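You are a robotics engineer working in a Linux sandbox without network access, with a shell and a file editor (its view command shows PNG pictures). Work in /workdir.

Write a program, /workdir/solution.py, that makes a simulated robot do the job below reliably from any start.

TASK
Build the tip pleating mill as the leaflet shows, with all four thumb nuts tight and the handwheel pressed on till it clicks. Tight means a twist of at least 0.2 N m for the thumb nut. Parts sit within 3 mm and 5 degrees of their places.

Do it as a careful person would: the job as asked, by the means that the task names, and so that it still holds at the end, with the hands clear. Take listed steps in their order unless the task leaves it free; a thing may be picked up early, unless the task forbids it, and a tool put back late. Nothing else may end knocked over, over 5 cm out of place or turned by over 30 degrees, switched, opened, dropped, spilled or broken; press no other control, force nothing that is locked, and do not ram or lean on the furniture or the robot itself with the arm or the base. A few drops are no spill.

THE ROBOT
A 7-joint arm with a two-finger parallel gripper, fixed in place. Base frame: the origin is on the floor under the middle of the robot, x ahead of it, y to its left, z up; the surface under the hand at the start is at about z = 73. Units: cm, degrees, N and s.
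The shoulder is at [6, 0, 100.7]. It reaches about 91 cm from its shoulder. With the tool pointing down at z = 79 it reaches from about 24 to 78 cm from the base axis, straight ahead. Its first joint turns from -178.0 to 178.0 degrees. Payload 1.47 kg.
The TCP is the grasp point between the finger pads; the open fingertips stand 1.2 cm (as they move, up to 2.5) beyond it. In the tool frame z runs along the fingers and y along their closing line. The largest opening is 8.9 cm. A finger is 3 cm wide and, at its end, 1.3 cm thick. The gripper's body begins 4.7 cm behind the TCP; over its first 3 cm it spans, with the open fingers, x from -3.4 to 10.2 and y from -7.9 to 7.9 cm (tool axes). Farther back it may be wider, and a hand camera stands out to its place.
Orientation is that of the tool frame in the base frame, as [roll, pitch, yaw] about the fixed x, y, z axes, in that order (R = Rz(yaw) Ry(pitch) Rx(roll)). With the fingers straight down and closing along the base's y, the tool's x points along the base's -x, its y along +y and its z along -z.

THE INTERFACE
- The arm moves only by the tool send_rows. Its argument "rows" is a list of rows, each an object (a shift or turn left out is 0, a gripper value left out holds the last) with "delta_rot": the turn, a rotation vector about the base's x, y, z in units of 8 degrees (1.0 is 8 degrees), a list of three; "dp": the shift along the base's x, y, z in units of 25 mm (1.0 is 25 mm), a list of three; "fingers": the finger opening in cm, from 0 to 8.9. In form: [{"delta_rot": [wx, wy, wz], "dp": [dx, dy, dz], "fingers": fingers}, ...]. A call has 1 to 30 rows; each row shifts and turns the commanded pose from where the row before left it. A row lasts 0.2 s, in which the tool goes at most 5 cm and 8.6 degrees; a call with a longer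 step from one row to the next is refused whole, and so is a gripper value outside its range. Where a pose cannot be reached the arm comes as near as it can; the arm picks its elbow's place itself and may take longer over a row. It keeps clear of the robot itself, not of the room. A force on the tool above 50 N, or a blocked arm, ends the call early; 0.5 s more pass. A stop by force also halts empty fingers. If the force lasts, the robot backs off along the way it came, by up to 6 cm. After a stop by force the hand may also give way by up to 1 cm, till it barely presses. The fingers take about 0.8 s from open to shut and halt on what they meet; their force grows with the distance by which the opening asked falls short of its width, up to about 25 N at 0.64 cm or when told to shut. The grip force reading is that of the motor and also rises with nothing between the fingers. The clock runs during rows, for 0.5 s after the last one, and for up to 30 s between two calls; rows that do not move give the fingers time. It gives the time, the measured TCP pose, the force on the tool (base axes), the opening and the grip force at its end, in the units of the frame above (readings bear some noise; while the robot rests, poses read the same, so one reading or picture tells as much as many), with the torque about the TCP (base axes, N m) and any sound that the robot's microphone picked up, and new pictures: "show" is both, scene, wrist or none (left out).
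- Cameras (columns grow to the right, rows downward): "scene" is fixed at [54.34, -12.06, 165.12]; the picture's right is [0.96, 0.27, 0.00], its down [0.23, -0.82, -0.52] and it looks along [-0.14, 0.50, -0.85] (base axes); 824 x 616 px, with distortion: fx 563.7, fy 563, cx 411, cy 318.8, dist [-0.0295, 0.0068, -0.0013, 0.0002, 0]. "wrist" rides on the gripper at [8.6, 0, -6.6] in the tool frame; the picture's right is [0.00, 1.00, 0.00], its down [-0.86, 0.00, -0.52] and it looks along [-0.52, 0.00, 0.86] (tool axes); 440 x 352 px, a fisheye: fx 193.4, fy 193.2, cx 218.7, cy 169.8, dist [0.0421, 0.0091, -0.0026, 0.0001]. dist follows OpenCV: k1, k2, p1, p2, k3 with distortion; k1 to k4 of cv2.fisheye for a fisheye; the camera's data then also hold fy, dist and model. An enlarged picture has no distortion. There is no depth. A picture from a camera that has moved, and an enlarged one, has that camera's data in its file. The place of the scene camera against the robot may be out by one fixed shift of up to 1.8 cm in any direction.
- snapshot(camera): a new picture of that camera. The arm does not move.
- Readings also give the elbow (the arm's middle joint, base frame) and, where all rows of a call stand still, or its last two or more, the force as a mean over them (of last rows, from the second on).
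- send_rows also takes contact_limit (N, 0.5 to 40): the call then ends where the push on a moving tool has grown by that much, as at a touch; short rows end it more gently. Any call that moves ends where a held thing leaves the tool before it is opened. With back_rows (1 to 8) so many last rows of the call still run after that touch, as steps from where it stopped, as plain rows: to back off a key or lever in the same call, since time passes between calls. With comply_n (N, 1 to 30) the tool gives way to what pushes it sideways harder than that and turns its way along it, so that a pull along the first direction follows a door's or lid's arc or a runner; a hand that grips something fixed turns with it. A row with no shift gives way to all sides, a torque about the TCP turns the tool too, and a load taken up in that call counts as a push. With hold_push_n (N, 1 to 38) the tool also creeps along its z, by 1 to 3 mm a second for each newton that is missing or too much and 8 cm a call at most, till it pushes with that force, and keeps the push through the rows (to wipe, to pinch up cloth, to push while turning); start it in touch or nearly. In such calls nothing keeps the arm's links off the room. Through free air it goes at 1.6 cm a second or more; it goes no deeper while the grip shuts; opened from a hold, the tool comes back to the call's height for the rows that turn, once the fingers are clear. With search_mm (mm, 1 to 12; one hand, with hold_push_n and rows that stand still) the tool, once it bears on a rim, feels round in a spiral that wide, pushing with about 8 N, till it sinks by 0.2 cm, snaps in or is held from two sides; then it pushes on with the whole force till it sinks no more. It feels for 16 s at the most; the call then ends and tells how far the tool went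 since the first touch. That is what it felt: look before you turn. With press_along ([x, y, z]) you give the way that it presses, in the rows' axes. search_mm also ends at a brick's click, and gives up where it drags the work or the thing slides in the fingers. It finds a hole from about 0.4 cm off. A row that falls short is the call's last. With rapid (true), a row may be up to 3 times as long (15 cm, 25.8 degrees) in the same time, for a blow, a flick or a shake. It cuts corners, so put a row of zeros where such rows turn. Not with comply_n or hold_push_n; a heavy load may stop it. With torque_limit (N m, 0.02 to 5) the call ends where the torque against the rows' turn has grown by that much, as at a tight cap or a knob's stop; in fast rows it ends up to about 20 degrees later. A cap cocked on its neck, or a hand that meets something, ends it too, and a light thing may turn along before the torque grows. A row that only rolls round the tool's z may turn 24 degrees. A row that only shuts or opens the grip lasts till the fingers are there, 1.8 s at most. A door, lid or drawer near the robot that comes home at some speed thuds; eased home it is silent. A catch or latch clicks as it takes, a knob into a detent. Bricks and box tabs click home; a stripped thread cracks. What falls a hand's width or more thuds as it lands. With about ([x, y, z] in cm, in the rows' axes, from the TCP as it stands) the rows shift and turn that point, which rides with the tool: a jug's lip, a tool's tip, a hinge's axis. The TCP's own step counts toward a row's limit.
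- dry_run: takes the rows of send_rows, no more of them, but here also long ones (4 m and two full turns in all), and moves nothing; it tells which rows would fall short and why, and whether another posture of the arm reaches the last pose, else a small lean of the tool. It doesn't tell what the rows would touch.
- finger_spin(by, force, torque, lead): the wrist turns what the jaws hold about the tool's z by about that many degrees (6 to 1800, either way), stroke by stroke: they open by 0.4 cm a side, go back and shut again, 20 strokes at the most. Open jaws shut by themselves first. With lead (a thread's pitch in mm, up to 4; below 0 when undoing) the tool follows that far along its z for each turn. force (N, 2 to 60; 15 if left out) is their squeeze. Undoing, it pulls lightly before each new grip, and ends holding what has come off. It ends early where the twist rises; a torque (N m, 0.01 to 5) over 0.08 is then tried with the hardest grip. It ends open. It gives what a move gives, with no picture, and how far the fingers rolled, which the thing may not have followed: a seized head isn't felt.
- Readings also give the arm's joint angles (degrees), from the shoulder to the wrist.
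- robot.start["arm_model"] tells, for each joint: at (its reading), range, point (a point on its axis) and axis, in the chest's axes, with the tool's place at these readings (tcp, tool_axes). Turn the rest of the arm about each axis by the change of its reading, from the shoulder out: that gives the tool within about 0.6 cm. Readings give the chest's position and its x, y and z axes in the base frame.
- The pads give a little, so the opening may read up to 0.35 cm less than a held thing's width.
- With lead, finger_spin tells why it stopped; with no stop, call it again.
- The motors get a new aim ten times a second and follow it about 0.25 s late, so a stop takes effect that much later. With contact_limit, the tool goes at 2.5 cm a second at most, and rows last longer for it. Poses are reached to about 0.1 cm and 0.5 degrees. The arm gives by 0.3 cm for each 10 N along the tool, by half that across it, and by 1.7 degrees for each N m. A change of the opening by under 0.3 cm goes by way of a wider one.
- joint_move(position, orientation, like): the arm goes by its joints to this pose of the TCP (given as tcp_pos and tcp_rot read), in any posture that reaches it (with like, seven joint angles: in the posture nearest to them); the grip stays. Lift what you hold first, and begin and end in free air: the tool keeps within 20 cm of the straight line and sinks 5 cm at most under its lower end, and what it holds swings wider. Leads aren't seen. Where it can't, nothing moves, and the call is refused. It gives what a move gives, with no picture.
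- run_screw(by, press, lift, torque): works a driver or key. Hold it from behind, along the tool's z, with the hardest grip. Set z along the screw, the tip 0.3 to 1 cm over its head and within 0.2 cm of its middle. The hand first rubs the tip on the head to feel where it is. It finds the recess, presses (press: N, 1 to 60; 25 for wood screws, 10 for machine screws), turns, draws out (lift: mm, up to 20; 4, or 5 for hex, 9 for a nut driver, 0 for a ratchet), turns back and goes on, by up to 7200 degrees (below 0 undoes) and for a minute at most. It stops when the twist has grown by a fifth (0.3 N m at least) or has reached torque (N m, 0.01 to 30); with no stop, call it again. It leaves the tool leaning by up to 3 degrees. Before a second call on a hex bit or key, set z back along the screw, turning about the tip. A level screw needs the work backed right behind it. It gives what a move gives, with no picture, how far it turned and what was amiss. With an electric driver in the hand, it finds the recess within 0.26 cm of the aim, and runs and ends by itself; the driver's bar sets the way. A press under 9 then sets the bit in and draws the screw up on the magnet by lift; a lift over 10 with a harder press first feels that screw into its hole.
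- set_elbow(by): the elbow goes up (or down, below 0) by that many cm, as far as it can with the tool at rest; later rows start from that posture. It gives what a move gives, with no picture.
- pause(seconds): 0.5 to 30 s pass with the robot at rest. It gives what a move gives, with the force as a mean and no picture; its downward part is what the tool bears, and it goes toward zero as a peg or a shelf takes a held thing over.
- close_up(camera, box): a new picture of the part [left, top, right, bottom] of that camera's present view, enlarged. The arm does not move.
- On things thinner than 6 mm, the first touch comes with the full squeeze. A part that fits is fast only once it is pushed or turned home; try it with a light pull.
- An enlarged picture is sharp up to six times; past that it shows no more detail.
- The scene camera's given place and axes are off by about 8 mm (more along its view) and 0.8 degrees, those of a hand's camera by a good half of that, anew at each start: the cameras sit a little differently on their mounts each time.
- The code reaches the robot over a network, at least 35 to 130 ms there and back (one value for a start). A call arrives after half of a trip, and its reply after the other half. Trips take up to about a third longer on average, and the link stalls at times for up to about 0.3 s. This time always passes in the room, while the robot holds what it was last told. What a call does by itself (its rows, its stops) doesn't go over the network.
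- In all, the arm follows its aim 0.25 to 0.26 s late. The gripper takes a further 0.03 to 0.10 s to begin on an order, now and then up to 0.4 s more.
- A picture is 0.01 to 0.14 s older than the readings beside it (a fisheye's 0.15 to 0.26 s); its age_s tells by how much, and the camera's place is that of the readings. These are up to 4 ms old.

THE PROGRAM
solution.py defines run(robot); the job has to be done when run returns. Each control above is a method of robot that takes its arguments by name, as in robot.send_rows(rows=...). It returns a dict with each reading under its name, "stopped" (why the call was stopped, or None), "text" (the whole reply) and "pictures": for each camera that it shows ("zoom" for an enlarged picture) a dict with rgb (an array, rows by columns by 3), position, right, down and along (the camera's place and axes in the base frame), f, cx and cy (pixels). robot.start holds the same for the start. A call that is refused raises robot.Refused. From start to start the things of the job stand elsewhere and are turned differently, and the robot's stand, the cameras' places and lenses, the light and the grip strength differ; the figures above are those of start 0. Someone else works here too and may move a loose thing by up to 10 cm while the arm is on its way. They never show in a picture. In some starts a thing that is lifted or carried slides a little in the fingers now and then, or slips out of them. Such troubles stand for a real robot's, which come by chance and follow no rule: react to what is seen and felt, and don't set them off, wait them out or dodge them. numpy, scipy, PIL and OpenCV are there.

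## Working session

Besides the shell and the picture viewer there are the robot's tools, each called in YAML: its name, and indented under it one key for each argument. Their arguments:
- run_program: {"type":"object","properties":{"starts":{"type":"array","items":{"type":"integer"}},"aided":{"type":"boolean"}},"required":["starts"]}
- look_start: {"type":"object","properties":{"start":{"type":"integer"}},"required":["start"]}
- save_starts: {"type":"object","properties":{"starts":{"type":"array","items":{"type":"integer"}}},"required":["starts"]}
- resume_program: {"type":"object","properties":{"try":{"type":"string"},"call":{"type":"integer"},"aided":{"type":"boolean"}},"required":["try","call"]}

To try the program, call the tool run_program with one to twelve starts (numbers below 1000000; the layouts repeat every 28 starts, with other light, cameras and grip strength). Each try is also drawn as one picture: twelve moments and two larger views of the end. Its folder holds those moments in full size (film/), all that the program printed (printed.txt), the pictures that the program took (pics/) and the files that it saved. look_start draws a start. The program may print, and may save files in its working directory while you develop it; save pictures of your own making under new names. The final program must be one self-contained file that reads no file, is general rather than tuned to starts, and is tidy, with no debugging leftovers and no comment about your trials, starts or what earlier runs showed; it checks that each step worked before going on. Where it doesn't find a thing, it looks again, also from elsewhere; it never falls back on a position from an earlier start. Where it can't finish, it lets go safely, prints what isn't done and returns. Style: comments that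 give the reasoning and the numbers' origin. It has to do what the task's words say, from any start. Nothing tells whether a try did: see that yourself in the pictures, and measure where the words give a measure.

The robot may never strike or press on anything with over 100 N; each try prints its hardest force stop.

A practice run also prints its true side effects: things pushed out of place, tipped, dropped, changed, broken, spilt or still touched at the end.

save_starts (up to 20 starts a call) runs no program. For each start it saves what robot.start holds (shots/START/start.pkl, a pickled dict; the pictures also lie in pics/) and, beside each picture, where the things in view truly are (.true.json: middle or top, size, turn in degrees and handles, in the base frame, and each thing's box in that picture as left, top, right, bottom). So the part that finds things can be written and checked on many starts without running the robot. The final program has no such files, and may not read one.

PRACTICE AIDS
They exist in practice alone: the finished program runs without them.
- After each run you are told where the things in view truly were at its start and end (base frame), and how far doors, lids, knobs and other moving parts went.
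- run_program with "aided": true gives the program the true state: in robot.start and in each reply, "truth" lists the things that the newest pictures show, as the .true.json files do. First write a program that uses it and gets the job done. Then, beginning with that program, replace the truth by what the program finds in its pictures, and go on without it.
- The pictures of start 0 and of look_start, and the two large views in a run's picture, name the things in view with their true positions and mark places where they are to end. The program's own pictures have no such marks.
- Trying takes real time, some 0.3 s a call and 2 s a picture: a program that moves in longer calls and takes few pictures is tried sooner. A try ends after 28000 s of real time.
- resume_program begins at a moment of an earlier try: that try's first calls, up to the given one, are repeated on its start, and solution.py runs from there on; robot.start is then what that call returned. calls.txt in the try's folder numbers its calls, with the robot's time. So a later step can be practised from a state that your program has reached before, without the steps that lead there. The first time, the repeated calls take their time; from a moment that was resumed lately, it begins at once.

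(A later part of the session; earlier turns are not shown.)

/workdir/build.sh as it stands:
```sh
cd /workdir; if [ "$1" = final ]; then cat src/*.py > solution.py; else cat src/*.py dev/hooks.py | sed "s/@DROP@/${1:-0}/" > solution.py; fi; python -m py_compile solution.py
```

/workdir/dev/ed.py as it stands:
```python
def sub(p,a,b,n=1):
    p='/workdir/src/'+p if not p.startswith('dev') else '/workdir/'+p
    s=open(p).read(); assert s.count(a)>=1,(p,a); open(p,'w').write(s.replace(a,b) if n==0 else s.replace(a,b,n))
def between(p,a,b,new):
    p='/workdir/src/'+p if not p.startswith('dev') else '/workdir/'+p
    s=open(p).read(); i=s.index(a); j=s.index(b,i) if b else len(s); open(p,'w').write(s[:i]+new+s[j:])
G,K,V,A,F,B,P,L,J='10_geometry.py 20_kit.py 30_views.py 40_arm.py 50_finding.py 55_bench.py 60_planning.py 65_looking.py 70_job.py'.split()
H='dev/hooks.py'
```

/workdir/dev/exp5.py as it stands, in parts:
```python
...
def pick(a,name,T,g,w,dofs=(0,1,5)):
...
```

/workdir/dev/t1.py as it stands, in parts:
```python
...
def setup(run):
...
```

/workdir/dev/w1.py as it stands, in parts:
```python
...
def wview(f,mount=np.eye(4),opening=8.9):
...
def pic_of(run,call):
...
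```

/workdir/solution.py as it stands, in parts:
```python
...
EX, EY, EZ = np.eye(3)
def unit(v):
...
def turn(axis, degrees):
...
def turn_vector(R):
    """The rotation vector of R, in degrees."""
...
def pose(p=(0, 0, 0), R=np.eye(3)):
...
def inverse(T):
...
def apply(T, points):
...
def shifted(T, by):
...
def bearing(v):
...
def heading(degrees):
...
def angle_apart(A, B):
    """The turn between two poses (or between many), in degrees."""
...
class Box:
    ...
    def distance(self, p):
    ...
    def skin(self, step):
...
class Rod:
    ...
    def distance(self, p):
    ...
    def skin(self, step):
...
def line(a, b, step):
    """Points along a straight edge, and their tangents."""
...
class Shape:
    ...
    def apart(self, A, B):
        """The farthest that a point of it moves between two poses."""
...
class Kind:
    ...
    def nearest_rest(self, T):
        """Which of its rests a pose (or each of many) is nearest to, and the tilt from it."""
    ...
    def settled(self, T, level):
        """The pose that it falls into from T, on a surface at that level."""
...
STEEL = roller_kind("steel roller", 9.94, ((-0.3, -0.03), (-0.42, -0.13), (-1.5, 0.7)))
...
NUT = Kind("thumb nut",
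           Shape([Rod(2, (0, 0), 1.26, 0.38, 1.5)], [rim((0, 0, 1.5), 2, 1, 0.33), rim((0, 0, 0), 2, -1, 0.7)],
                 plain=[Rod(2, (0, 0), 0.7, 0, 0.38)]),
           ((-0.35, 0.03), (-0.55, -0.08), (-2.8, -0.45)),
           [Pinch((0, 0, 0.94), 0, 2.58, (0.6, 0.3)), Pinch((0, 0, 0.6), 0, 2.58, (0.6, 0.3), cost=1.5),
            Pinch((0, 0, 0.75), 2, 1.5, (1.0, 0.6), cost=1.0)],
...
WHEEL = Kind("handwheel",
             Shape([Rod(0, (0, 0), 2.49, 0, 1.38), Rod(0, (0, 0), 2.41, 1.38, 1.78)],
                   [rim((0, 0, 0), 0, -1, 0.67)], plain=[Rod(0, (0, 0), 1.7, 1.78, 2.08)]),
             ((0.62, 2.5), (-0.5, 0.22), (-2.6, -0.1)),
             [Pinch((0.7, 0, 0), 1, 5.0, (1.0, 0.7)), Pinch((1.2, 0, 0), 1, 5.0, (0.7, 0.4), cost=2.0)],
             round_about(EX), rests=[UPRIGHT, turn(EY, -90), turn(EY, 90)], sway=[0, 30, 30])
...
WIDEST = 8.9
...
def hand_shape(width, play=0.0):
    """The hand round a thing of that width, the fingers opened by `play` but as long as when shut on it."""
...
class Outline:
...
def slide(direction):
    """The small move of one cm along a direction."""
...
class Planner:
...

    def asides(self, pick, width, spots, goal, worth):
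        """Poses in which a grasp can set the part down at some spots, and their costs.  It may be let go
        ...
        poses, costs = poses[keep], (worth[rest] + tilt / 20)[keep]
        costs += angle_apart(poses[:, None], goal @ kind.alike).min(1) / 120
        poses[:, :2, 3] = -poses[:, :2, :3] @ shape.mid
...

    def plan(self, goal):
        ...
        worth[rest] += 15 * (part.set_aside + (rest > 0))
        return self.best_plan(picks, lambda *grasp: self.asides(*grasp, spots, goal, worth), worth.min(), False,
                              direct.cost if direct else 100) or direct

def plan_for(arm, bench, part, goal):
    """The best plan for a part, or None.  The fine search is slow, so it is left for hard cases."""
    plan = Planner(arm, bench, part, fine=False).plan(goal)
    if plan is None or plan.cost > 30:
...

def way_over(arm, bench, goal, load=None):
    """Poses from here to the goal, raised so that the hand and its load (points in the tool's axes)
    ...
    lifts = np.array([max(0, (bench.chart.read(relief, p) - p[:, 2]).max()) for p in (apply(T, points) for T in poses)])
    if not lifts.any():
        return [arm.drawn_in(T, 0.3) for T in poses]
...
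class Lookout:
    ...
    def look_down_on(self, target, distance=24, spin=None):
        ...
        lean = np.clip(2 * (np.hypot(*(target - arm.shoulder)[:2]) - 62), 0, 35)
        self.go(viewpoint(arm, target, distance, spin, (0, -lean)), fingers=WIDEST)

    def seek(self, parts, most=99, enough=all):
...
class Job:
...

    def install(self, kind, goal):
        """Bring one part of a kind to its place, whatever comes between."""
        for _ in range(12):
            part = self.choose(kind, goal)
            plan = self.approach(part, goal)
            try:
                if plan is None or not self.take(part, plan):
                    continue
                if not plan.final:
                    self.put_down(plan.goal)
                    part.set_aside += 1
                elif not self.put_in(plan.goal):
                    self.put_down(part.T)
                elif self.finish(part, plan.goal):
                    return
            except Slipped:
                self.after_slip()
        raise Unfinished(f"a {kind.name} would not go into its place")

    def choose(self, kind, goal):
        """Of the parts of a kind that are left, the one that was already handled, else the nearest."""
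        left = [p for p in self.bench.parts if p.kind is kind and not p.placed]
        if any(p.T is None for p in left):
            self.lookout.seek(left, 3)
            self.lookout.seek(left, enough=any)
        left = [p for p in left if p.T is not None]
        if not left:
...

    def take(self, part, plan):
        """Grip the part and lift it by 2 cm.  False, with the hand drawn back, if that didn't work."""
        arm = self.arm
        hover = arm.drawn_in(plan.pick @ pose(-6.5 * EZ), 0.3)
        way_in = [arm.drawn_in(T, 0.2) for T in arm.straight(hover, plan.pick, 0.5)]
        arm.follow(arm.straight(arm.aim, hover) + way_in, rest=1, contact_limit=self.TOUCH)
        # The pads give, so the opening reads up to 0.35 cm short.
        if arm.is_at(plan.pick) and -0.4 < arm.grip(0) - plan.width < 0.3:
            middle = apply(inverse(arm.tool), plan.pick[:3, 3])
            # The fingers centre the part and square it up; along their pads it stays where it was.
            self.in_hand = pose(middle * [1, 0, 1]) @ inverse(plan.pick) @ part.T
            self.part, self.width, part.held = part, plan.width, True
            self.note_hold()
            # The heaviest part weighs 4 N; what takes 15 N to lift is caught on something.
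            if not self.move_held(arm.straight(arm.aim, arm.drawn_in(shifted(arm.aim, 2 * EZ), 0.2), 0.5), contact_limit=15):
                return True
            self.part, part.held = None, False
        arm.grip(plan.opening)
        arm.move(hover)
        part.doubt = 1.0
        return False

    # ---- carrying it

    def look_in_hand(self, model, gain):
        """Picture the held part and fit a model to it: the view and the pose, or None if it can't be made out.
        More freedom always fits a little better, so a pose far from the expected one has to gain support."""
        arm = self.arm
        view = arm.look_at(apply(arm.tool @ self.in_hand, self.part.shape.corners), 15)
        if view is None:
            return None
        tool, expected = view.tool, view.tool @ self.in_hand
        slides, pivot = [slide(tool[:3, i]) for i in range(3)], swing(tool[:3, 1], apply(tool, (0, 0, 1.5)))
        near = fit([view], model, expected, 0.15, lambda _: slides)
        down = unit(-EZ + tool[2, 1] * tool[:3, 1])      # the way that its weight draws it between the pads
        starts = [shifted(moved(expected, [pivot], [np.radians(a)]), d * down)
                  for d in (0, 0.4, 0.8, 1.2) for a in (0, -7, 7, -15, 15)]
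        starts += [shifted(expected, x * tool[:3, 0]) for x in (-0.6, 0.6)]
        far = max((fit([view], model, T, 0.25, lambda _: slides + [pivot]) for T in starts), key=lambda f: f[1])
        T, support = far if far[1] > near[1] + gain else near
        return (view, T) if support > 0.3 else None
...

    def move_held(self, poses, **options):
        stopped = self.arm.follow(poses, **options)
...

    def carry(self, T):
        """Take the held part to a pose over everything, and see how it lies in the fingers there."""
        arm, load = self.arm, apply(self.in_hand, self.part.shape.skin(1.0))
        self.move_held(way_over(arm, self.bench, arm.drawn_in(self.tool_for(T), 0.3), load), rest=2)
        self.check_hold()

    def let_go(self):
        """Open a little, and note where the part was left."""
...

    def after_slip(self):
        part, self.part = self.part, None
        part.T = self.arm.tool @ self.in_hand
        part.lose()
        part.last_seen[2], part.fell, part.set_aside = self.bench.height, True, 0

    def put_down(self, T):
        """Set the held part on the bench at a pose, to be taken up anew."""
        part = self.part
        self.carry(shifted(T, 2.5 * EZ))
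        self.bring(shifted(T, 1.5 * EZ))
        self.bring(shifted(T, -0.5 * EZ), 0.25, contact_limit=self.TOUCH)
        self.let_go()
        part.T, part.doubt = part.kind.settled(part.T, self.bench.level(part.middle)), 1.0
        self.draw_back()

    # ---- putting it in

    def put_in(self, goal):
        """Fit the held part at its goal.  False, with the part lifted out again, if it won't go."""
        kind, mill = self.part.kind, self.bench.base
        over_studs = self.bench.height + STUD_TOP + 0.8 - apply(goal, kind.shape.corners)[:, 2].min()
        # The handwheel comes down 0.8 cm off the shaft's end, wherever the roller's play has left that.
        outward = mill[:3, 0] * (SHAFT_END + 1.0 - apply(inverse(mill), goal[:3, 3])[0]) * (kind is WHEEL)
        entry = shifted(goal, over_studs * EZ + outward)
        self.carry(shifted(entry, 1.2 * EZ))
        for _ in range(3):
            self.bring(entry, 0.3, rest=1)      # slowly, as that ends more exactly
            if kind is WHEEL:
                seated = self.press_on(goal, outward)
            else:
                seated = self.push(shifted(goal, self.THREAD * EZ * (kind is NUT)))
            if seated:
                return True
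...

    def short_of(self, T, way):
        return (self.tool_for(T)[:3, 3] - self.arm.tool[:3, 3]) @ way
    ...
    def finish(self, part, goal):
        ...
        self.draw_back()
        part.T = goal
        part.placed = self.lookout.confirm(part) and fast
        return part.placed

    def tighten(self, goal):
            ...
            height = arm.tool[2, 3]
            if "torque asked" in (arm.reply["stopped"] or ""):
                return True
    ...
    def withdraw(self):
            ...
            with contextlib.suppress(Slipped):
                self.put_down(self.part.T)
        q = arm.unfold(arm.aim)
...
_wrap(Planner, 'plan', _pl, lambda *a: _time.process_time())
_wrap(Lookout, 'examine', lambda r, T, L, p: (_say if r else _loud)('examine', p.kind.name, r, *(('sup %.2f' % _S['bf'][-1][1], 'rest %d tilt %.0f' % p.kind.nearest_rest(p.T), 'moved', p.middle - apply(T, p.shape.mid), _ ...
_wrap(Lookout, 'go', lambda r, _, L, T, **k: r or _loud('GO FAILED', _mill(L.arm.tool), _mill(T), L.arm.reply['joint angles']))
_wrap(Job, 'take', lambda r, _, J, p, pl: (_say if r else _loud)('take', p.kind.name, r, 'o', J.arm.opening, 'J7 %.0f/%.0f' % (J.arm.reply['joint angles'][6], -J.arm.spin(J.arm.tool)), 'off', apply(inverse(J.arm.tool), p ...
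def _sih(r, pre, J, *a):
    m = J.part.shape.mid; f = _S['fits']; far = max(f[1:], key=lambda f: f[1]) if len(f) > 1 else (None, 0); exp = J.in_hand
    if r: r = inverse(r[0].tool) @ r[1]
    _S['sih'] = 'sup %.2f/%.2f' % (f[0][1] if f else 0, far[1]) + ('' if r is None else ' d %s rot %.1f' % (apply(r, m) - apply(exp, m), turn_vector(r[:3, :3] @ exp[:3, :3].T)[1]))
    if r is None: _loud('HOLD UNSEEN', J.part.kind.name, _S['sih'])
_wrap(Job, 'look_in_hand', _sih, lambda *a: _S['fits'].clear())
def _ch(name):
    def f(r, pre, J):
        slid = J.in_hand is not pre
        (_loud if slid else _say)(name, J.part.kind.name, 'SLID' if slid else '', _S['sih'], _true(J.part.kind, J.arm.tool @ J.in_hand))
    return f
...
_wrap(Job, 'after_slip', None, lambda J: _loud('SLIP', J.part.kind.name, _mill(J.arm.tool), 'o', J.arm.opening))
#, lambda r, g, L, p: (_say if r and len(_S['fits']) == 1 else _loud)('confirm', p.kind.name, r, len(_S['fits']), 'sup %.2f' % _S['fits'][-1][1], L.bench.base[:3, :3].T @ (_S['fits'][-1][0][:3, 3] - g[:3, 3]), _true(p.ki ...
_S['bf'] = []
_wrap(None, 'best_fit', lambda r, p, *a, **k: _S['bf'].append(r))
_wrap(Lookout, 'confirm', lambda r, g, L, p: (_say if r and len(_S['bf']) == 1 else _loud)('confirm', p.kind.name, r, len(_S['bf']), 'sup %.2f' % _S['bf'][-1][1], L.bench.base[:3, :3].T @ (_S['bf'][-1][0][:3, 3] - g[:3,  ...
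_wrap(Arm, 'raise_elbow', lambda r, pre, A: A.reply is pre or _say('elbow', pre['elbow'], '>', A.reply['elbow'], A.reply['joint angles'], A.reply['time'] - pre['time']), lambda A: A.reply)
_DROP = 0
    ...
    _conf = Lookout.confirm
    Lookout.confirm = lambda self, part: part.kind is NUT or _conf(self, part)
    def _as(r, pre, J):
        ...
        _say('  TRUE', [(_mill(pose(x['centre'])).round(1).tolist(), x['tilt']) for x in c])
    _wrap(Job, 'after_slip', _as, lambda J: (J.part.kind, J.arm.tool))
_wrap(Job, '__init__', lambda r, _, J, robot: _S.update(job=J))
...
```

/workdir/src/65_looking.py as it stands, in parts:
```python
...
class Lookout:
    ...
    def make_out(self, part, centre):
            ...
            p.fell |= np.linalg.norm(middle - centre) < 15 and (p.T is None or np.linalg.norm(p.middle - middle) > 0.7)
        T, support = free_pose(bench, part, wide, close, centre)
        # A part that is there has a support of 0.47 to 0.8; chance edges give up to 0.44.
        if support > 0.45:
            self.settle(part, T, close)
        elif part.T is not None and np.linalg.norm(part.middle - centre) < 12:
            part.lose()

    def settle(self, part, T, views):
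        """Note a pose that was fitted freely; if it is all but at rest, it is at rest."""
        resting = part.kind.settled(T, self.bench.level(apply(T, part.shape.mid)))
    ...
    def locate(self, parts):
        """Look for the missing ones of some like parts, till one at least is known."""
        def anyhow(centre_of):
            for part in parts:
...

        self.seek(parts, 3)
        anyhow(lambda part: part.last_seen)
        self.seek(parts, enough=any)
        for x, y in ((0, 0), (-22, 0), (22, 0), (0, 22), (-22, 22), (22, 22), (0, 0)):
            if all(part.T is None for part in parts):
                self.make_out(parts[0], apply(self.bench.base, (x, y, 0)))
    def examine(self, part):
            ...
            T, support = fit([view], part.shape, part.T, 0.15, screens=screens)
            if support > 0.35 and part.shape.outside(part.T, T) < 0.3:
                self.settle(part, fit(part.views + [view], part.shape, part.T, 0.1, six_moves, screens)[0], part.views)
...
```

```bash
cd /workdir; grep -E " (hold|grip) feed|HOLD UNSEEN" runs/020*/log.txt | cut -c6-190; grep -h "SLID" runs/020*/log.txt runs/017*/log.txt | grep " hold " | cut -c1-150; grep "examine feed" runs/020*/log.txt runs/017*/log.txt | grep "sup 0.[23]" | cut -c1-190
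```

```text
020_start10/log.txt:[335 1327s] grip feed guide  sup 0.68/0.68 d [0.04 0.02 0.01] rot -0.0 true-est [-0.14  0.02 -0.03] tilt 0
020_start10/log.txt:[338 1334s] hold feed guide  sup 0.73/0.73 d [-0.02 -0.   -0.  ] rot 0.0 true-est [0.03 0.06 0.01] tilt 0
020_start13/log.txt:[279 1129s] grip feed guide  sup 0.61/0.61 d [0.   0.03 0.07] rot 0.0 true-est [-0.01 -0.02 -0.03] tilt 0
020_start13/log.txt:[295 1166s] !! HOLD UNSEEN feed guide sup 0.21/0.28
020_start13/log.txt:[295 1166s] grip feed guide  sup 0.21/0.28 true-est [ 0.2  -1.03  0.62] tilt 154
020_start13/log.txt:[299 1176s] !! hold feed guide SLID sup 0.22/0.30 d [ 0.58 -0.05 -0.77] rot -10.7 true-est [-0.   -0.07  0.16] tilt 70
020_start13/log.txt:[310 1197s] grip feed guide  sup 0.63/0.63 d [-0.08  0.03  0.08] rot 0.0 true-est [0.01 0.01 0.07] tilt 0
020_start13/log.txt:[313 1202s] hold feed guide  sup 0.68/0.68 d [-0.02  0.   -0.  ] rot 0.0 true-est [ 0.02 -0.05 -0.03] tilt 0
020_start16/log.txt:[289 1135s] grip feed guide  sup 0.60/0.61 d [-0.02  0.03  0.05] rot 0.0 true-est [-0.08 -0.02  0.07] tilt 0
020_start16/log.txt:[292 1141s] hold feed guide  sup 0.70/0.70 d [-0.02  0.   -0.  ] rot -0.0 true-est [0.05 0.07 0.  ] tilt 0
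020_start18/log.txt:[260 1126s] grip feed guide  sup 0.67/0.67 d [-0.01  0.03  0.08] rot 0.0 true-est [-0.   -0.05  0.06] tilt 0
020_start18/log.txt:[263 1133s] hold feed guide  sup 0.70/0.70 d [-0. -0.  0.] rot -0.0 true-est [-0.01 -0.04 -0.02] tilt 0
020_start18/log.txt:[273 1154s] grip feed guide  sup 0.67/0.67 d [0.04 0.02 0.09] rot 0.0 true-est [0.08 0.05 0.06] tilt 0
020_start18/log.txt:[276 1160s] hold feed guide  sup 0.75/0.75 d [-0.02 -0.    0.01] rot -0.0 true-est [ 0.1   0.12 -0.03] tilt 0
020_start19/log.txt:[267 1094s] grip feed guide  sup 0.48/0.54 d [-0.06 -0.01  0.12] rot 0.0 true-est [0.08 0.05 0.06] tilt 0
020_start19/log.txt:[270 1101s] hold feed guide  sup 0.52/0.52 d [-0.  0. -0.] rot -0.0 true-est [ 0.   -0.04 -0.03] tilt 0
020_start19/log.txt:[280 1119s] grip feed guide  sup 0.63/0.64 d [-0.05 -0.05  0.13] rot 0.0 true-est [-0.    0.02  0.06] tilt 0
020_start19/log.txt:[283 1125s] hold feed guide  sup 0.70/0.70 d [-0.01  0.   -0.01] rot 0.0 true-est [0.03 0.02 0.03] tilt 0
020_start32/log.txt:[282 1185s] grip feed guide  sup 0.54/0.54 d [-0.08  0.01  0.05] rot 0.0 true-est [-0.01  0.01  0.07] tilt 0
020_start32/log.txt:[285 1191s] hold feed guide  sup 0.62/0.63 d [-0.05  0.01  0.05] rot -0.0 true-est [ 0.01 -0.06  0.03] tilt 0
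020_start32/log.txt:[295 1210s] grip feed guide  sup 0.64/0.65 d [-0.06  0.    0.06] rot 0.0 true-est [-0.02  0.02 -0.04] tilt 0
020_start32/log.txt:[298 1217s] hold feed guide  sup 0.74/0.74 d [ 0.01  0.01 -0.01] rot 0.0 true-est [ 0.   -0.03 -0.02] tilt 0
020_start36/log.txt:[283 1138s] grip feed guide  sup 0.69/0.69 d [0.01 0.04 0.05] rot -0.0 true-est [-0.02  0.08 -0.03] tilt 0
020_start36/log.txt:[293 1156s] grip feed guide  sup 0.69/0.70 d [-0.04  0.03  0.08] rot -0.0 true-est [-0.01  0.04  0.06] tilt 0
020_start36/log.txt:[309 1182s] grip feed guide  sup 0.68/0.68 d [-0.02  0.03  0.1 ] rot -0.0 true-est [-0.01 -0.    0.06] tilt 0
020_start36/log.txt:[312 1187s] hold feed guide  sup 0.74/0.74 d [-0.02  0.   -0.  ] rot 0.0 true-est [-0.    0.06  0.  ] tilt 1
020_start37/log.txt:[294 1520s] grip feed guide  sup 0.63/0.63 d [-0.04  0.01  0.1 ] rot 0.0 true-est [0.   0.09 0.07] tilt 0
020_start37/log.txt:[297 1526s] hold feed guide  sup 0.75/0.75 d [-0.02 -0.   -0.01] rot 0.0 true-est [-0.02  0.05  0.04] tilt 0
020_start6/log.txt:[319 1597s] grip feed guide  sup 0.64/0.64 d [-0.05 -0.02  0.1 ] rot -0.0 true-est [-0.02 -0.01  0.07] tilt 0
020_start6/log.txt:[332 1628s] !! grip feed guide SLID sup 0.50/0.63 d [ 0.07 -0.05 -0.87] rot -5.9 true-est [ 0.05 -0.02  0.09] tilt 6
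020_start6/log.txt:[335 1635s] hold feed guide  sup 0.72/0.72 d [-0.    0.01 -0.  ] rot -0.0 true-est [0.1  0.02 0.07] tilt 1
020_start6/log.txt:[343 1656s] hold feed guide  sup 0.68/0.68 d [-0.    0.03 -0.01] rot -0.0 true-est [ 0.09 -0.01  0.14] tilt 1
020_start6/log.txt:[351 1677s] hold feed guide  sup 0.69/0.69 d [-0.    0.02 -0.01] rot 0.0 true-est [0.13 0.   0.15] tilt 1
020_start6/log.txt:[359 1708s] hold feed guide  sup 0.68/0.68 d [-0.    0.04  0.01] rot 0.0 true-est [0.05 0.03 0.12] tilt 0
020_start6/log.txt:[361 1712s] hold feed guide  sup 0.61/0.61 d [0.01 0.03 0.  ] rot 0.0 true-est [ 0.09 -0.08  0.17] tilt 0
020_start6/log.txt:[371 1726s] !! grip feed guide SLID sup 0.50/0.64 d [ 0.29 -0.04 -0.89] rot -5.3 true-est [ 0.04 -0.01  0.08] tilt 6
020_start6/log.txt:[374 1732s] hold feed guide  sup 0.71/0.71 d [-0.01  0.    0.  ] rot 0.0 true-est [0.1  0.02 0.07] tilt 1
020_start7/log.txt:[254 1106s] grip feed guide  sup 0.66/0.66 d [-0.02 -0.    0.05] rot -0.0 true-est [-0.03 -0.03  0.07] tilt 0
020_start7/log.txt:[257 1112s] hold feed guide  sup 0.76/0.76 d [-0.01 -0.    0.  ] rot 0.0 true-est [-0.03 -0.    0.03] tilt 0
[36 79s] !! hold brown block SLID sup 0.75/0.76 d [-0.05  0.01  0.33] rot -0.0 true-est [0.05 0.11 0.02] tilt 0
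[299 1176s] !! hold feed guide SLID sup 0.22/0.30 d [ 0.58 -0.05 -0.77] rot -10.7 true-est [-0.   -0.07  0.16] tilt 70
[86 188s] !! hold white block SLID sup 0.82/0.82 d [ 0.01 -0.01  0.3 ] rot 0.0 true-est [-0.03  0.04  0.02] tilt 0
[100 216s] !! hold brass roller SLID sup 0.68/0.69 d [-0.    0.    0.16] rot 0.0 true-est [-0.03  0.07  0.06] tilt 90
[230 1063s] !! hold handwheel SLID sup 0.59/0.72 d [-0.01  0.    0.13] rot -2.4 true-est [0.01 0.04 0.09] tilt 93
[65 141s] !! hold steel roller SLID sup 0.64/0.66 d [-0.    0.    0.17] rot -0.0 true-est [-0.06 -0.01 -0.05] tilt 90
[21 51s] !! hold brown block SLID sup 0.75/0.75 d [0.   0.   0.18] rot 0.0 true-est [-0.08  0.01 -0.03] tilt 0
[51 107s] !! hold steel roller SLID sup 0.63/0.64 d [-0.04  0.    0.35] rot -0.0 true-est [-2.2   2.13 -0.01] tilt 90
[83 173s] !! hold white block SLID sup 0.79/0.80 d [-0.01 -0.    0.25] rot 0.0 true-est [0.03 0.04 0.  ] tilt 0
[172 485s] !! hold thumb nut SLID sup 0.35/0.45 d [ 0.56  0.03 -0.08] rot 21.0 true-est [0.01 0.03 0.02] tilt 71
[23 49s] !! hold brown block SLID sup 0.72/0.72 d [-0.01 -0.    0.3 ] rot -0.0 true-est [ 0.09 -0.07 -0.05] tilt 0
[71 141s] !! hold white block SLID sup 0.77/0.77 d [-0.02  0.01  0.28] rot -0.0 true-est [ 0.02  0.03 -0.04] tilt 0
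[241 1045s] !! hold catch tray SLID sup 0.44/0.49 d [ 0.17  0.02 -0.35] rot 7.7 true-est [-0.17 -0.15 -0.33] tilt 0
[268 1156s] !! hold catch tray SLID sup 0.40/0.52 d [-0.02  0.02  0.47] rot 3.3 true-est [-0.13 -0.07 -0.29] tilt 2
[283 1182s] !! hold catch tray SLID sup 0.43/0.49 d [ 0.17  0.04 -0.35] rot 7.7 true-est [-0.15 -0.13 -0.28] tilt 0
[325 1319s] !! hold catch tray SLID sup 0.46/0.52 d [ 0.22  0.04 -0.39] rot 8.1 true-est [-0.2  -0.16 -0.34] tilt 0
[367 1457s] !! hold catch tray SLID sup 0.44/0.50 d [ 0.21  0.04 -0.39] rot 8.1 true-est [-0.19 -0.1  -0.43] tilt 0
[394 1567s] !! hold catch tray SLID sup 0.40/0.53 d [-0.14 -0.02  0.68] rot -1.4 true-est [-0.03 -0.05 -0.06] tilt 3
[407 1592s] !! hold catch tray SLID sup 0.45/0.49 d [-0.24 -0.01  0.03] rot 2.4 true-est [0.18 0.22 0.09] tilt 0
[150 291s] !! hold thumb nut SLID sup 0.62/0.64 d [-0.44  0.05  0.39] rot -0.0 true-est [-0.55 -0.01  0.14] tilt 0
[272 1117s] !! hold catch tray SLID sup 0.47/0.54 d [-0.04  0.   -0.21] rot 7.8 true-est [-0.25 -0.15 -0.35] tilt 0
[314 1253s] !! hold catch tray SLID sup 0.49/0.53 d [-0.05  0.03 -0.18] rot 7.6 true-est [-0.29 -0.2  -0.45] tilt 0
[252 1051s] !! hold catch tray SLID sup 0.44/0.51 d [ 0.16 -0.01 -0.33] rot 7.8 true-est [-0.08 -0.12 -0.29] tilt 0
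runs/020_start6/log.txt:[326 1614s] examine feed guide True sup 0.28 rest 0 tilt 0 moved [ 0.13  0.47 -0.47] true-est [-0.01 -0.49  0.77] tilt 9
runs/020_start6/log.txt:[368 1720s] examine feed guide True sup 0.37 rest 0 tilt 0 moved [-0.19  0.02  0.  ] true-est [ 0.23 -0.01  0.76] tilt 9
```

```bash
cd /workdir; cat > /tmp/e.py <<'EOF'
exec(open('/workdir/dev/ed.py').read())
# ---- looking
between(L,"        T, support = free_pose(","    def settle(",'''        T, support = free_pose(bench, part, wide, close, centre)
        # A part that is there has a support of 0.47 to 0.8, chance edges give up to 0.44; an earlier sighting helps.
        sighted = part.T is not None and np.linalg.norm(part.middle - apply(T, part.shape.mid)) < 1.5
        if support > (0.33 if sighted else 0.45):
            self.settle(part, T, close)
        elif part.T is not None and np.linalg.norm(part.middle - centre) < 12:
            part.lose()

''')
sub(L,"if support > 0.35 and part.shape.outside(part.T, T) < 0.3:","if support > 0.28 and part.shape.outside(part.T, T) < 0.3:")
between(L,"        def anyhow(","        self.seek(parts, enough=any)",'''        self.seek(parts, 3)
        for part in parts:
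            if part.T is None and part.last_seen is not None:
                self.make_out(part, part.last_seen)
''')
sub(L,'''        self.go(viewpoint(arm, target, distance, spin, (0, -lean)), fingers=WIDEST)
''','''        T = viewpoint(arm, target, distance, spin, (0, -lean))
        self.go(arm.drawn_in(shifted(T, lifts_for(arm, self.bench, [T])[0] * EZ)), fingers=WIDEST)
''')
# ---- planning
between(P,"def way_over(","    if not lifts.any():",'''def step_out(bench, part, tool, width):
    """The sideways step after which a gripped part can go straight up: none, unless it lies under
    something, such as the shaft's end."""
    cloud = np.vstack([apply(T, shape.skin(0.3)) for shape, T in bench.things(part)])
    foot = apply(part.T, part.shape.corners)[:, 2].min()
    cloud = cloud[(cloud[:, 2] > foot + 0.3) & (np.linalg.norm((cloud - part.middle)[:, :2], axis=1) < 14)]

    def gap(shift):
        return min(shape.distance(apply(inverse(T), cloud - shift)).min(initial=9)
                   for shape, T in ((part.shape, part.T), (hand_shape(width), tool)))

    least = min(0.3, gap(0) - 0.1)
    for length, azimuth in [(0, 0), *itertools.product((1, 2, 3, 4.5), range(0, 360, 30))]:
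        step = length * heading(azimuth)
        way = [t * step + 0.3 * EZ for t in (0.25, 0.5, 0.75)] + [step + z * EZ for z in np.arange(0.3, 12, 0.5)]
        if all(gap(shift) > least for shift in way):
            return step
    return np.zeros(3)


def lifts_for(arm, bench, poses, load=None):
    """How far each pose must rise for the hand and its load (points in the tool's axes) to be 2 cm over everything."""
    points = np.vstack([hand_shape(round(arm.opening, 1)).skin(2.0), *([] if load is None else [load])])
    relief = bench.height + bench.skyline(2.5) + 2.0
    return np.array([max(0, (bench.chart.read(relief, p) - p[:, 2]).max()) for p in (apply(T, points) for T in poses)])


def way_over(arm, bench, goal, load=None):
    """Poses from here to the goal that pass over everything.  The way stays low where it can,
    so that nothing has far to fall."""
    poses = arm.line(arm.aim, goal)
    lifts = lifts_for(arm, bench, poses, load)
''')
sub(P,"def asides(self, pick, width, spots, goal, worth):","def asides(self, pick, width, spots, worth):")
sub(P,"angle_apart(poses[:, None], goal @ kind.alike)","angle_apart(poses[:, None], self.bench.base @ kind.alike)")
sub(P,"self.asides(*grasp, spots, goal, worth)","self.asides(*grasp, spots, worth)")
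sub(P,'''

def plan_for(''','''
    def resting_place(self, width):
        """Where to set down the part that the tool holds now; None if there is no such place."""
        tool, spots = self.arm.tool, self.bench.free_spots(self.part)
        worth = 12.0 * np.arange(len(self.kind.rests))
        return self.best_place(tool, width, *self.asides(tool, width, spots, worth), 100, False)[1] if spots else None


def plan_for(''')
# ---- job
between(J,"    def install(","    def choose(",'''    def install(self, kind, goal):
        """Bring one part of a kind to its place, whatever comes between."""
        for _ in range(20):
            try:
                if self.part:
                    self.put_back()
                if self.attempt(self.choose(kind, goal), goal):
                    return
            except Slipped:
                self.after_slip()
        raise Unfinished(f"a {kind.name} would not go into its place")

    def attempt(self, part, goal):
        """One go at a part.  True if it is in its place after that."""
        if part.views and part.lies_at(goal) and part.kind not in (NUT, WHEEL):     # it slipped right into it
            part.T, part.placed = goal, True
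            return True
        plan = self.approach(part, goal)
        if plan is None or not self.take(part, plan):
            return False
        if not plan.final:
            self.put_down(plan.goal)
            return False
        return self.put_in(plan.goal) and self.finish(part, plan.goal)

''')
sub(J,'''            self.lookout.seek(left, 3)
            self.lookout.seek(left, enough=any)
''','''            self.lookout.locate(left)
''')
between(J,"    def take(","    def move_held(",'''    def take(self, part, plan):
        """Grip the part and lift it by 2 cm.  False, with the hand drawn back, if that didn't work."""
        arm = self.arm
        hover = arm.drawn_in(plan.pick @ pose(-6.5 * EZ), 0.3)
        step = step_out(self.bench, part, plan.pick, plan.width)
        way_in = [arm.drawn_in(T, 0.2) for T in arm.straight(hover, plan.pick, 0.5)]
        arm.follow(arm.straight(arm.aim, hover) + way_in, rest=1, contact_limit=self.TOUCH)
        part.views = []
        # The pads give, so the opening reads up to 0.35 cm short.
        if arm.is_at(plan.pick) and -0.4 < arm.grip(0) - plan.width < 0.3:
            middle = apply(inverse(arm.tool), plan.pick[:3, 3])
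            # The fingers centre the part and square it up; along their pads it stays where it was.
            self.in_hand = pose(middle * [1, 0, 1]) @ inverse(plan.pick) @ part.T
            self.part, self.width, part.held = part, plan.width, True
            self.note_hold()
            corners = [arm.aim] + [arm.drawn_in(shifted(arm.aim, by), 0.2)
                                   for by in (0.3 * EZ, 0.3 * EZ + step, 2 * EZ + step)]
            # The heaviest part weighs 4 N; what takes 15 N to lift is caught on something.
            if not self.move_held([T for a, b in zip(corners, corners[1:]) for T in arm.straight(a, b, 0.5)],
                                  contact_limit=15):
                return True
            self.part, part.held = None, False
        arm.grip(plan.opening)
        arm.move(hover)
        part.doubt, part.fell = 1.0, True
        return False

    # ---- carrying it

    def look_in_hand(self, model, gain):
        """Picture the held part and fit a model to it: the view, the pose and its support.
        More freedom always fits a little better, so a pose far from the expected one has to gain support."""
        arm = self.arm
        view = arm.look_at(apply(arm.tool @ self.in_hand, self.part.shape.corners), 15) or arm.look()
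        tool, expected = view.tool, view.tool @ self.in_hand
        slides, pivot = [slide(tool[:3, i]) for i in range(3)], swing(tool[:3, 1], apply(tool, (0, 0, 1.5)))
        near = fit([view], model, expected, 0.15, lambda _: slides)
        down = unit(-EZ + tool[2, 1] * tool[:3, 1])      # the way that its weight draws it between the pads
        starts = [shifted(moved(expected, [pivot], [np.radians(a)]), d * down)
                  for d in (0, 0.4, 0.8, 1.2) for a in (0, -7, 7, -15, 15)]
        starts += [shifted(expected, x * tool[:3, 0]) for x in (-0.6, 0.6)]
        far = max((fit([view], model, T, 0.25, lambda _: slides + [pivot]) for T in starts), key=lambda f: f[1])
        return view, *(far if far[1] > near[1] + gain else near)

    def note_hold(self):
        """Keep the outline of the freshly gripped part.  One picture tells a thing's distance badly, so
        the part is taken to be at its old height, and a small difference is the fit's, not the part's."""
        shape = self.outline = self.part.shape
        view, T, support = self.look_in_hand(shape, 0.1)
        if support > 0.3:
            expected, middle = view.tool @ self.in_hand, apply(T, shape.mid)
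            sight = unit(middle - view.eye)
            level = shifted(T, sight * (apply(expected, shape.mid) - middle)[2] / min(sight[2], -0.4))
            if shape.apart(level, expected) > 0.45:
                self.in_hand = inverse(view.tool) @ level
            self.outline = Outline(view, shape, T, view.tool @ self.in_hand)

    def check_hold(self):
        """Look whether the part has slid in the fingers, and go on from where it is now.  False if it has
        swung round or can't be made out (a good hold has a support of 0.5 to 0.8); it then needs a new grip."""
        part = self.part
        view, T, support = self.look_in_hand(self.outline, 0.04)
        expected = view.tool @ self.in_hand
        if support < 0.42 or angle_apart(T, expected) > 12:
            part.fell = True
            return part.set_aside > 3       # by then it is the light that is poor, not the hold
        was, now = apply(expected, part.shape.corners), apply(T, part.shape.corners)
        if np.linalg.norm(np.cross(now - was, unit(was - view.eye)), axis=1).max() > 0.12:
            self.in_hand = inverse(view.tool) @ T
        return True

''')
between(J,"    def carry(","    def let_go(",'''    def carry(self, T):
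        """Take the held part to a pose over everything.  False if it doesn't lie well in the fingers there."""
        arm, load = self.arm, apply(self.in_hand, self.part.shape.skin(1.0))
        self.move_held(way_over(arm, self.bench, arm.drawn_in(self.tool_for(T), 0.3), load), rest=2)
        return self.check_hold()

''')
between(J,"    def after_slip(","    # ---- putting it in",'''    def after_slip(self):
        """Find the part again.  If it still hangs in the fingers by a corner, it is lowered first."""
        arm, part = self.arm, self.part
        if arm.grip(0) > 0.3:
            arm.move(shifted(arm.aim, (self.bench.height + 3 - arm.aim[2, 3]) * EZ), 0.5, contact_limit=self.TOUCH)
            self.width = arm.opening
            self.let_go()
            self.draw_back()
        part.T, part.set_aside, self.part = arm.tool @ self.in_hand, 0, None
        part.lose()
        part.last_seen[2] = self.bench.height
        self.lookout.make_out(part, part.last_seen)

    def put_down(self, T):
        """Set the held part on the bench at a pose, to be taken up anew."""
        part = self.part
        self.carry(shifted(T, (6 if part.fell else 2.5) * EZ))      # it may hang lower than is known
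        self.bring(shifted(T, 0.8 * EZ), 0.5, contact_limit=self.TOUCH) or \\
            self.bring(shifted(T, -0.5 * EZ), 0.25, contact_limit=self.TOUCH)
        self.let_go()
        part.fell |= part.kind.nearest_rest(part.T)[1] > 5
        part.T, part.doubt = part.kind.settled(part.T, self.bench.level(part.middle)), 1.0
        part.set_aside += 1
        self.draw_back()

    def put_back(self):
        """Set the held part down at a free place if the hold allows it, else where it came from."""
        part, source = self.part, self.part.T
        part.T = self.arm.tool @ self.in_hand
        T = Planner(self.arm, self.bench, part, fine=True).resting_place(self.width)
        self.put_down(source if T is None else T)

''')
sub(J,'''        self.bring(shifted(T, 0.8 * EZ), 0.5, contact_limit=self.TOUCH) or \\
            self.bring(shifted(T, -0.5 * EZ), 0.25, contact_limit=self.TOUCH)
''','''        self.bring(shifted(T, -0.5 * EZ), 0.25, contact_limit=self.TOUCH)
''')
between(J,"        self.carry(shifted(entry, 1.2","    def short_of(",'''        steady = self.carry(shifted(entry, 1.2 * EZ))
        for _ in range(3):
            if not steady:
                break
            self.bring(entry, 0.3, rest=1)      # slowly, as that ends more exactly
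            if kind is WHEEL:
                seated = self.press_on(goal, outward)
            else:
                seated = self.push(shifted(goal, self.THREAD * EZ * (kind is NUT)))
            if seated:
                return True
            out = shifted(arm.aim, (entry - arm.aim @ self.in_hand)[2, 3] * EZ)
            self.move_held(arm.straight(arm.aim, out, 1.0), rest=2, contact_limit=20)
            steady = self.check_hold()
        return False

''')
sub(J,"        kind, mill = self.part.kind, self.bench.base","        arm, kind, mill = self.arm, self.part.kind, self.bench.base")
sub(J,'''        part.T = goal
        part.placed = self.lookout.confirm(part) and fast
''','''        part.placed = self.lookout.confirm(part, goal) and fast
''')
sub(J,'''            if "torque asked" in''','''            if arm.opening < self.width:        # the fingers found only the stud
                break
            if "torque asked" in''')
sub(J,"                self.put_down(self.part.T)","                self.put_back()")
# ---- hooks
between(H,"def _sih(","_wrap(Job, 'look_in_hand'",'''def _sih(r, pre, J, *a):
    m = J.part.shape.mid; f = _S['fits']; far = max(f[1:], key=lambda f: f[1]); exp = J.in_hand
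    T = inverse(r[0].tool) @ r[1]
    _S['sih'] = 'sup %.2f/%.2f' % (f[0][1], far[1]) + ' d %s rot %.1f' % (apply(T, m) - apply(exp, m), turn_vector(T[:3, :3] @ exp[:3, :3].T)[1])
    if r[2] < 0.42: _loud('HOLD UNSEEN', J.part.kind.name, _S['sih'])
''')
sub(H,"(_loud if slid else _say)(name, J.part.kind.name, 'SLID' if slid else '',","(_loud if slid or r is False else _say)(name, J.part.kind.name, 'SLID' if slid else 'SWUNG' if r is False else '',")
between(H,"#, lambda r, g, L, p","_S['bf'] = []","")
between(H,"_wrap(Lookout, 'confirm'","_wrap(Arm, 'raise_elbow'",'''_wrap(Lookout, 'confirm', lambda r, _, L, p, g: (_say if r and len(_S['bf']) == 1 else _loud)('confirm', p.kind.name, r, len(_S['bf']), 'sup %.2f' % _S['bf'][-1][1], L.bench.base[:3, :3].T @ (_S['bf'][-1][0][:3, 3] - g[:3, 3]), _true(p.kind, g)), lambda L, p, g: _S['bf'].clear())
_wrap(Lookout, 'make_out', lambda r, _, L, p, c: _loud('make_out', p.kind.name, 'sup %.2f' % _S['bf'][-1][1], *(('none',) if p.T is None else (len(p.views), _mill(p.T).round(1), 'rest %d tilt %.0f' % p.kind.nearest_rest(p.T), _true(p.kind, p.T)))))
_wrap(None, 'step_out', lambda r, _, *a: r.any() and _loud('STEP OUT', r))
_wrap(Job, 'put_back', None, lambda J: _loud('PUT BACK', J.part.kind.name))
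''')
sub(H,"'sup %.2f' % _S['bf'][-1][1], 'rest","'sup %.2f' % _S['fits'][-1][1] if p.views else 'sup %.2f' % _S['bf'][-1][1], 'rest")
sub(H,"lambda self, part: part.kind is NUT or _conf(self, part)","lambda self, part, goal: part.kind is NUT or _conf(self, part, goal)")
sub(H,"    _wrap(Job, 'after_slip', _as, lambda J: (J.part.kind, J.arm.tool))","    _wrap(Job, 'after_slip', None, lambda J: _as(None, (J.part.kind, None), J))")
EOF
python /tmp/e.py; sh build.sh 0.3; python -m pyflakes solution.py 2>/dev/null | head; python - <<'EOF'
import sys; sys.path.insert(0,'/workdir/dev')
from t1 import *
run='020_start37'; base,mount=setup(run); v=wview(pic_of(run,44),mount,4.25)
T=pose((59.9,22.6,75.3),turn(EZ,34-90))@pose(-STEEL.shape.mid)
for T0 in (T,T@pose(R=turn(EZ,180))):
    U,s=best_fit([v],STEEL.shape,lookalikes(STEEL,T0),0.3,free_height_moves); print(bearing(U[:3,0]),U[:3,3],s)
    U,s=best_fit([v],STEEL.shape,lookalikes(STEEL,U),0.1,free_height_moves); print(bearing(U[:3,0]),U[:3,3],s)
EOF
grep -n "steel" runs/020_start37/log.txt | cut -c1-170 | head -20
```

```text
123.43697789829952 [58.935 23.871 75.313] 0.4886378985337422
-56.61247320540638 [58.95  23.84  75.245] 0.5153803223671878
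123.43697789829952 [58.935 23.871 75.313] 0.4886378985337422
-56.61247320540638 [58.95  23.84  75.245] 0.5153803223671878
24:[41 87s] plan steel roller  [16.7  4.6  2.2] direct w3.0 lean 0 spin 98 slack 14.5 cost 1.8 (0.3s)
25:[44 91s] examine steel roller True sup 0.49 rest 0 tilt 0 moved [-1.61  2.62  0.05] true-est [ 1.82 -2.57 -0.  ] tilt 90
26:[44 91s] plan steel roller  [16.8  4.7  2.3] direct w3.0 lean 0 spin 99 slack 14.4 cost 1.8 (0.2s)
27:[47 97s] grip steel roller  sup 0.49/0.51 d [-0.    0.   -0.02] rot 0.0 true-est [ 1.7  -2.58 -0.  ] tilt 90
28:[48 99s] take steel roller True o 2.92 J7 -114/-99 off [-0.12  0.06  2.08]
29:[51 107s] !! hold steel roller SLID sup 0.63/0.64 d [-0.04  0.    0.35] rot -0.0 true-est [-2.2   2.13 -0.01] tilt 90
30:[53 115s] push steel roller True short -0.01 F [ 0.8  1.2 -1.6]
31:[58 125s] !! confirm steel roller False 2 sup 0.50 [ 0.01  0.01 -0.02] true-est [-2.16  2.19  0.  ] tilt 90
32:[58 125s] plan steel roller  [0.  0.  5.1] direct w3.0 lean 0 spin 94 slack 22.5 cost 1.8 (0.3s)
33:[61 128s] examine steel roller True sup 0.58 rest 0 tilt 0 moved [-0.02  0.01 -0.01] true-est [ 0.02 -0.04  0.03] tilt 90
34:[61 128s] plan steel roller  [-0.   0.   5.1] direct w3.0 lean 0 spin 94 slack 22.5 cost 1.7 (0.3s)
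35:[64 134s] grip steel roller  sup 0.57/0.58 d [-0.06  0.01 -0.  ] rot 0.0 true-est [ 0.03 -0.03  0.03] tilt 90
36:[65 136s] take steel roller True o 2.9 J7 -108/-94 off [-0.09  0.02  1.95]
37:[68 144s] hold steel roller  sup 0.64/0.64 d [-0.    0.01  0.  ] rot 0.0 true-est [-0.04 -0.02 -0.03] tilt 90
38:[70 153s] push steel roller True short -0.03 F [-0.4 -0.8 -3.6]
39:[73 156s] confirm steel roller True 1 sup 0.54 [-0.02  0.   -0.02] true-est [ 0.04 -0.01  0.  ] tilt 90
```

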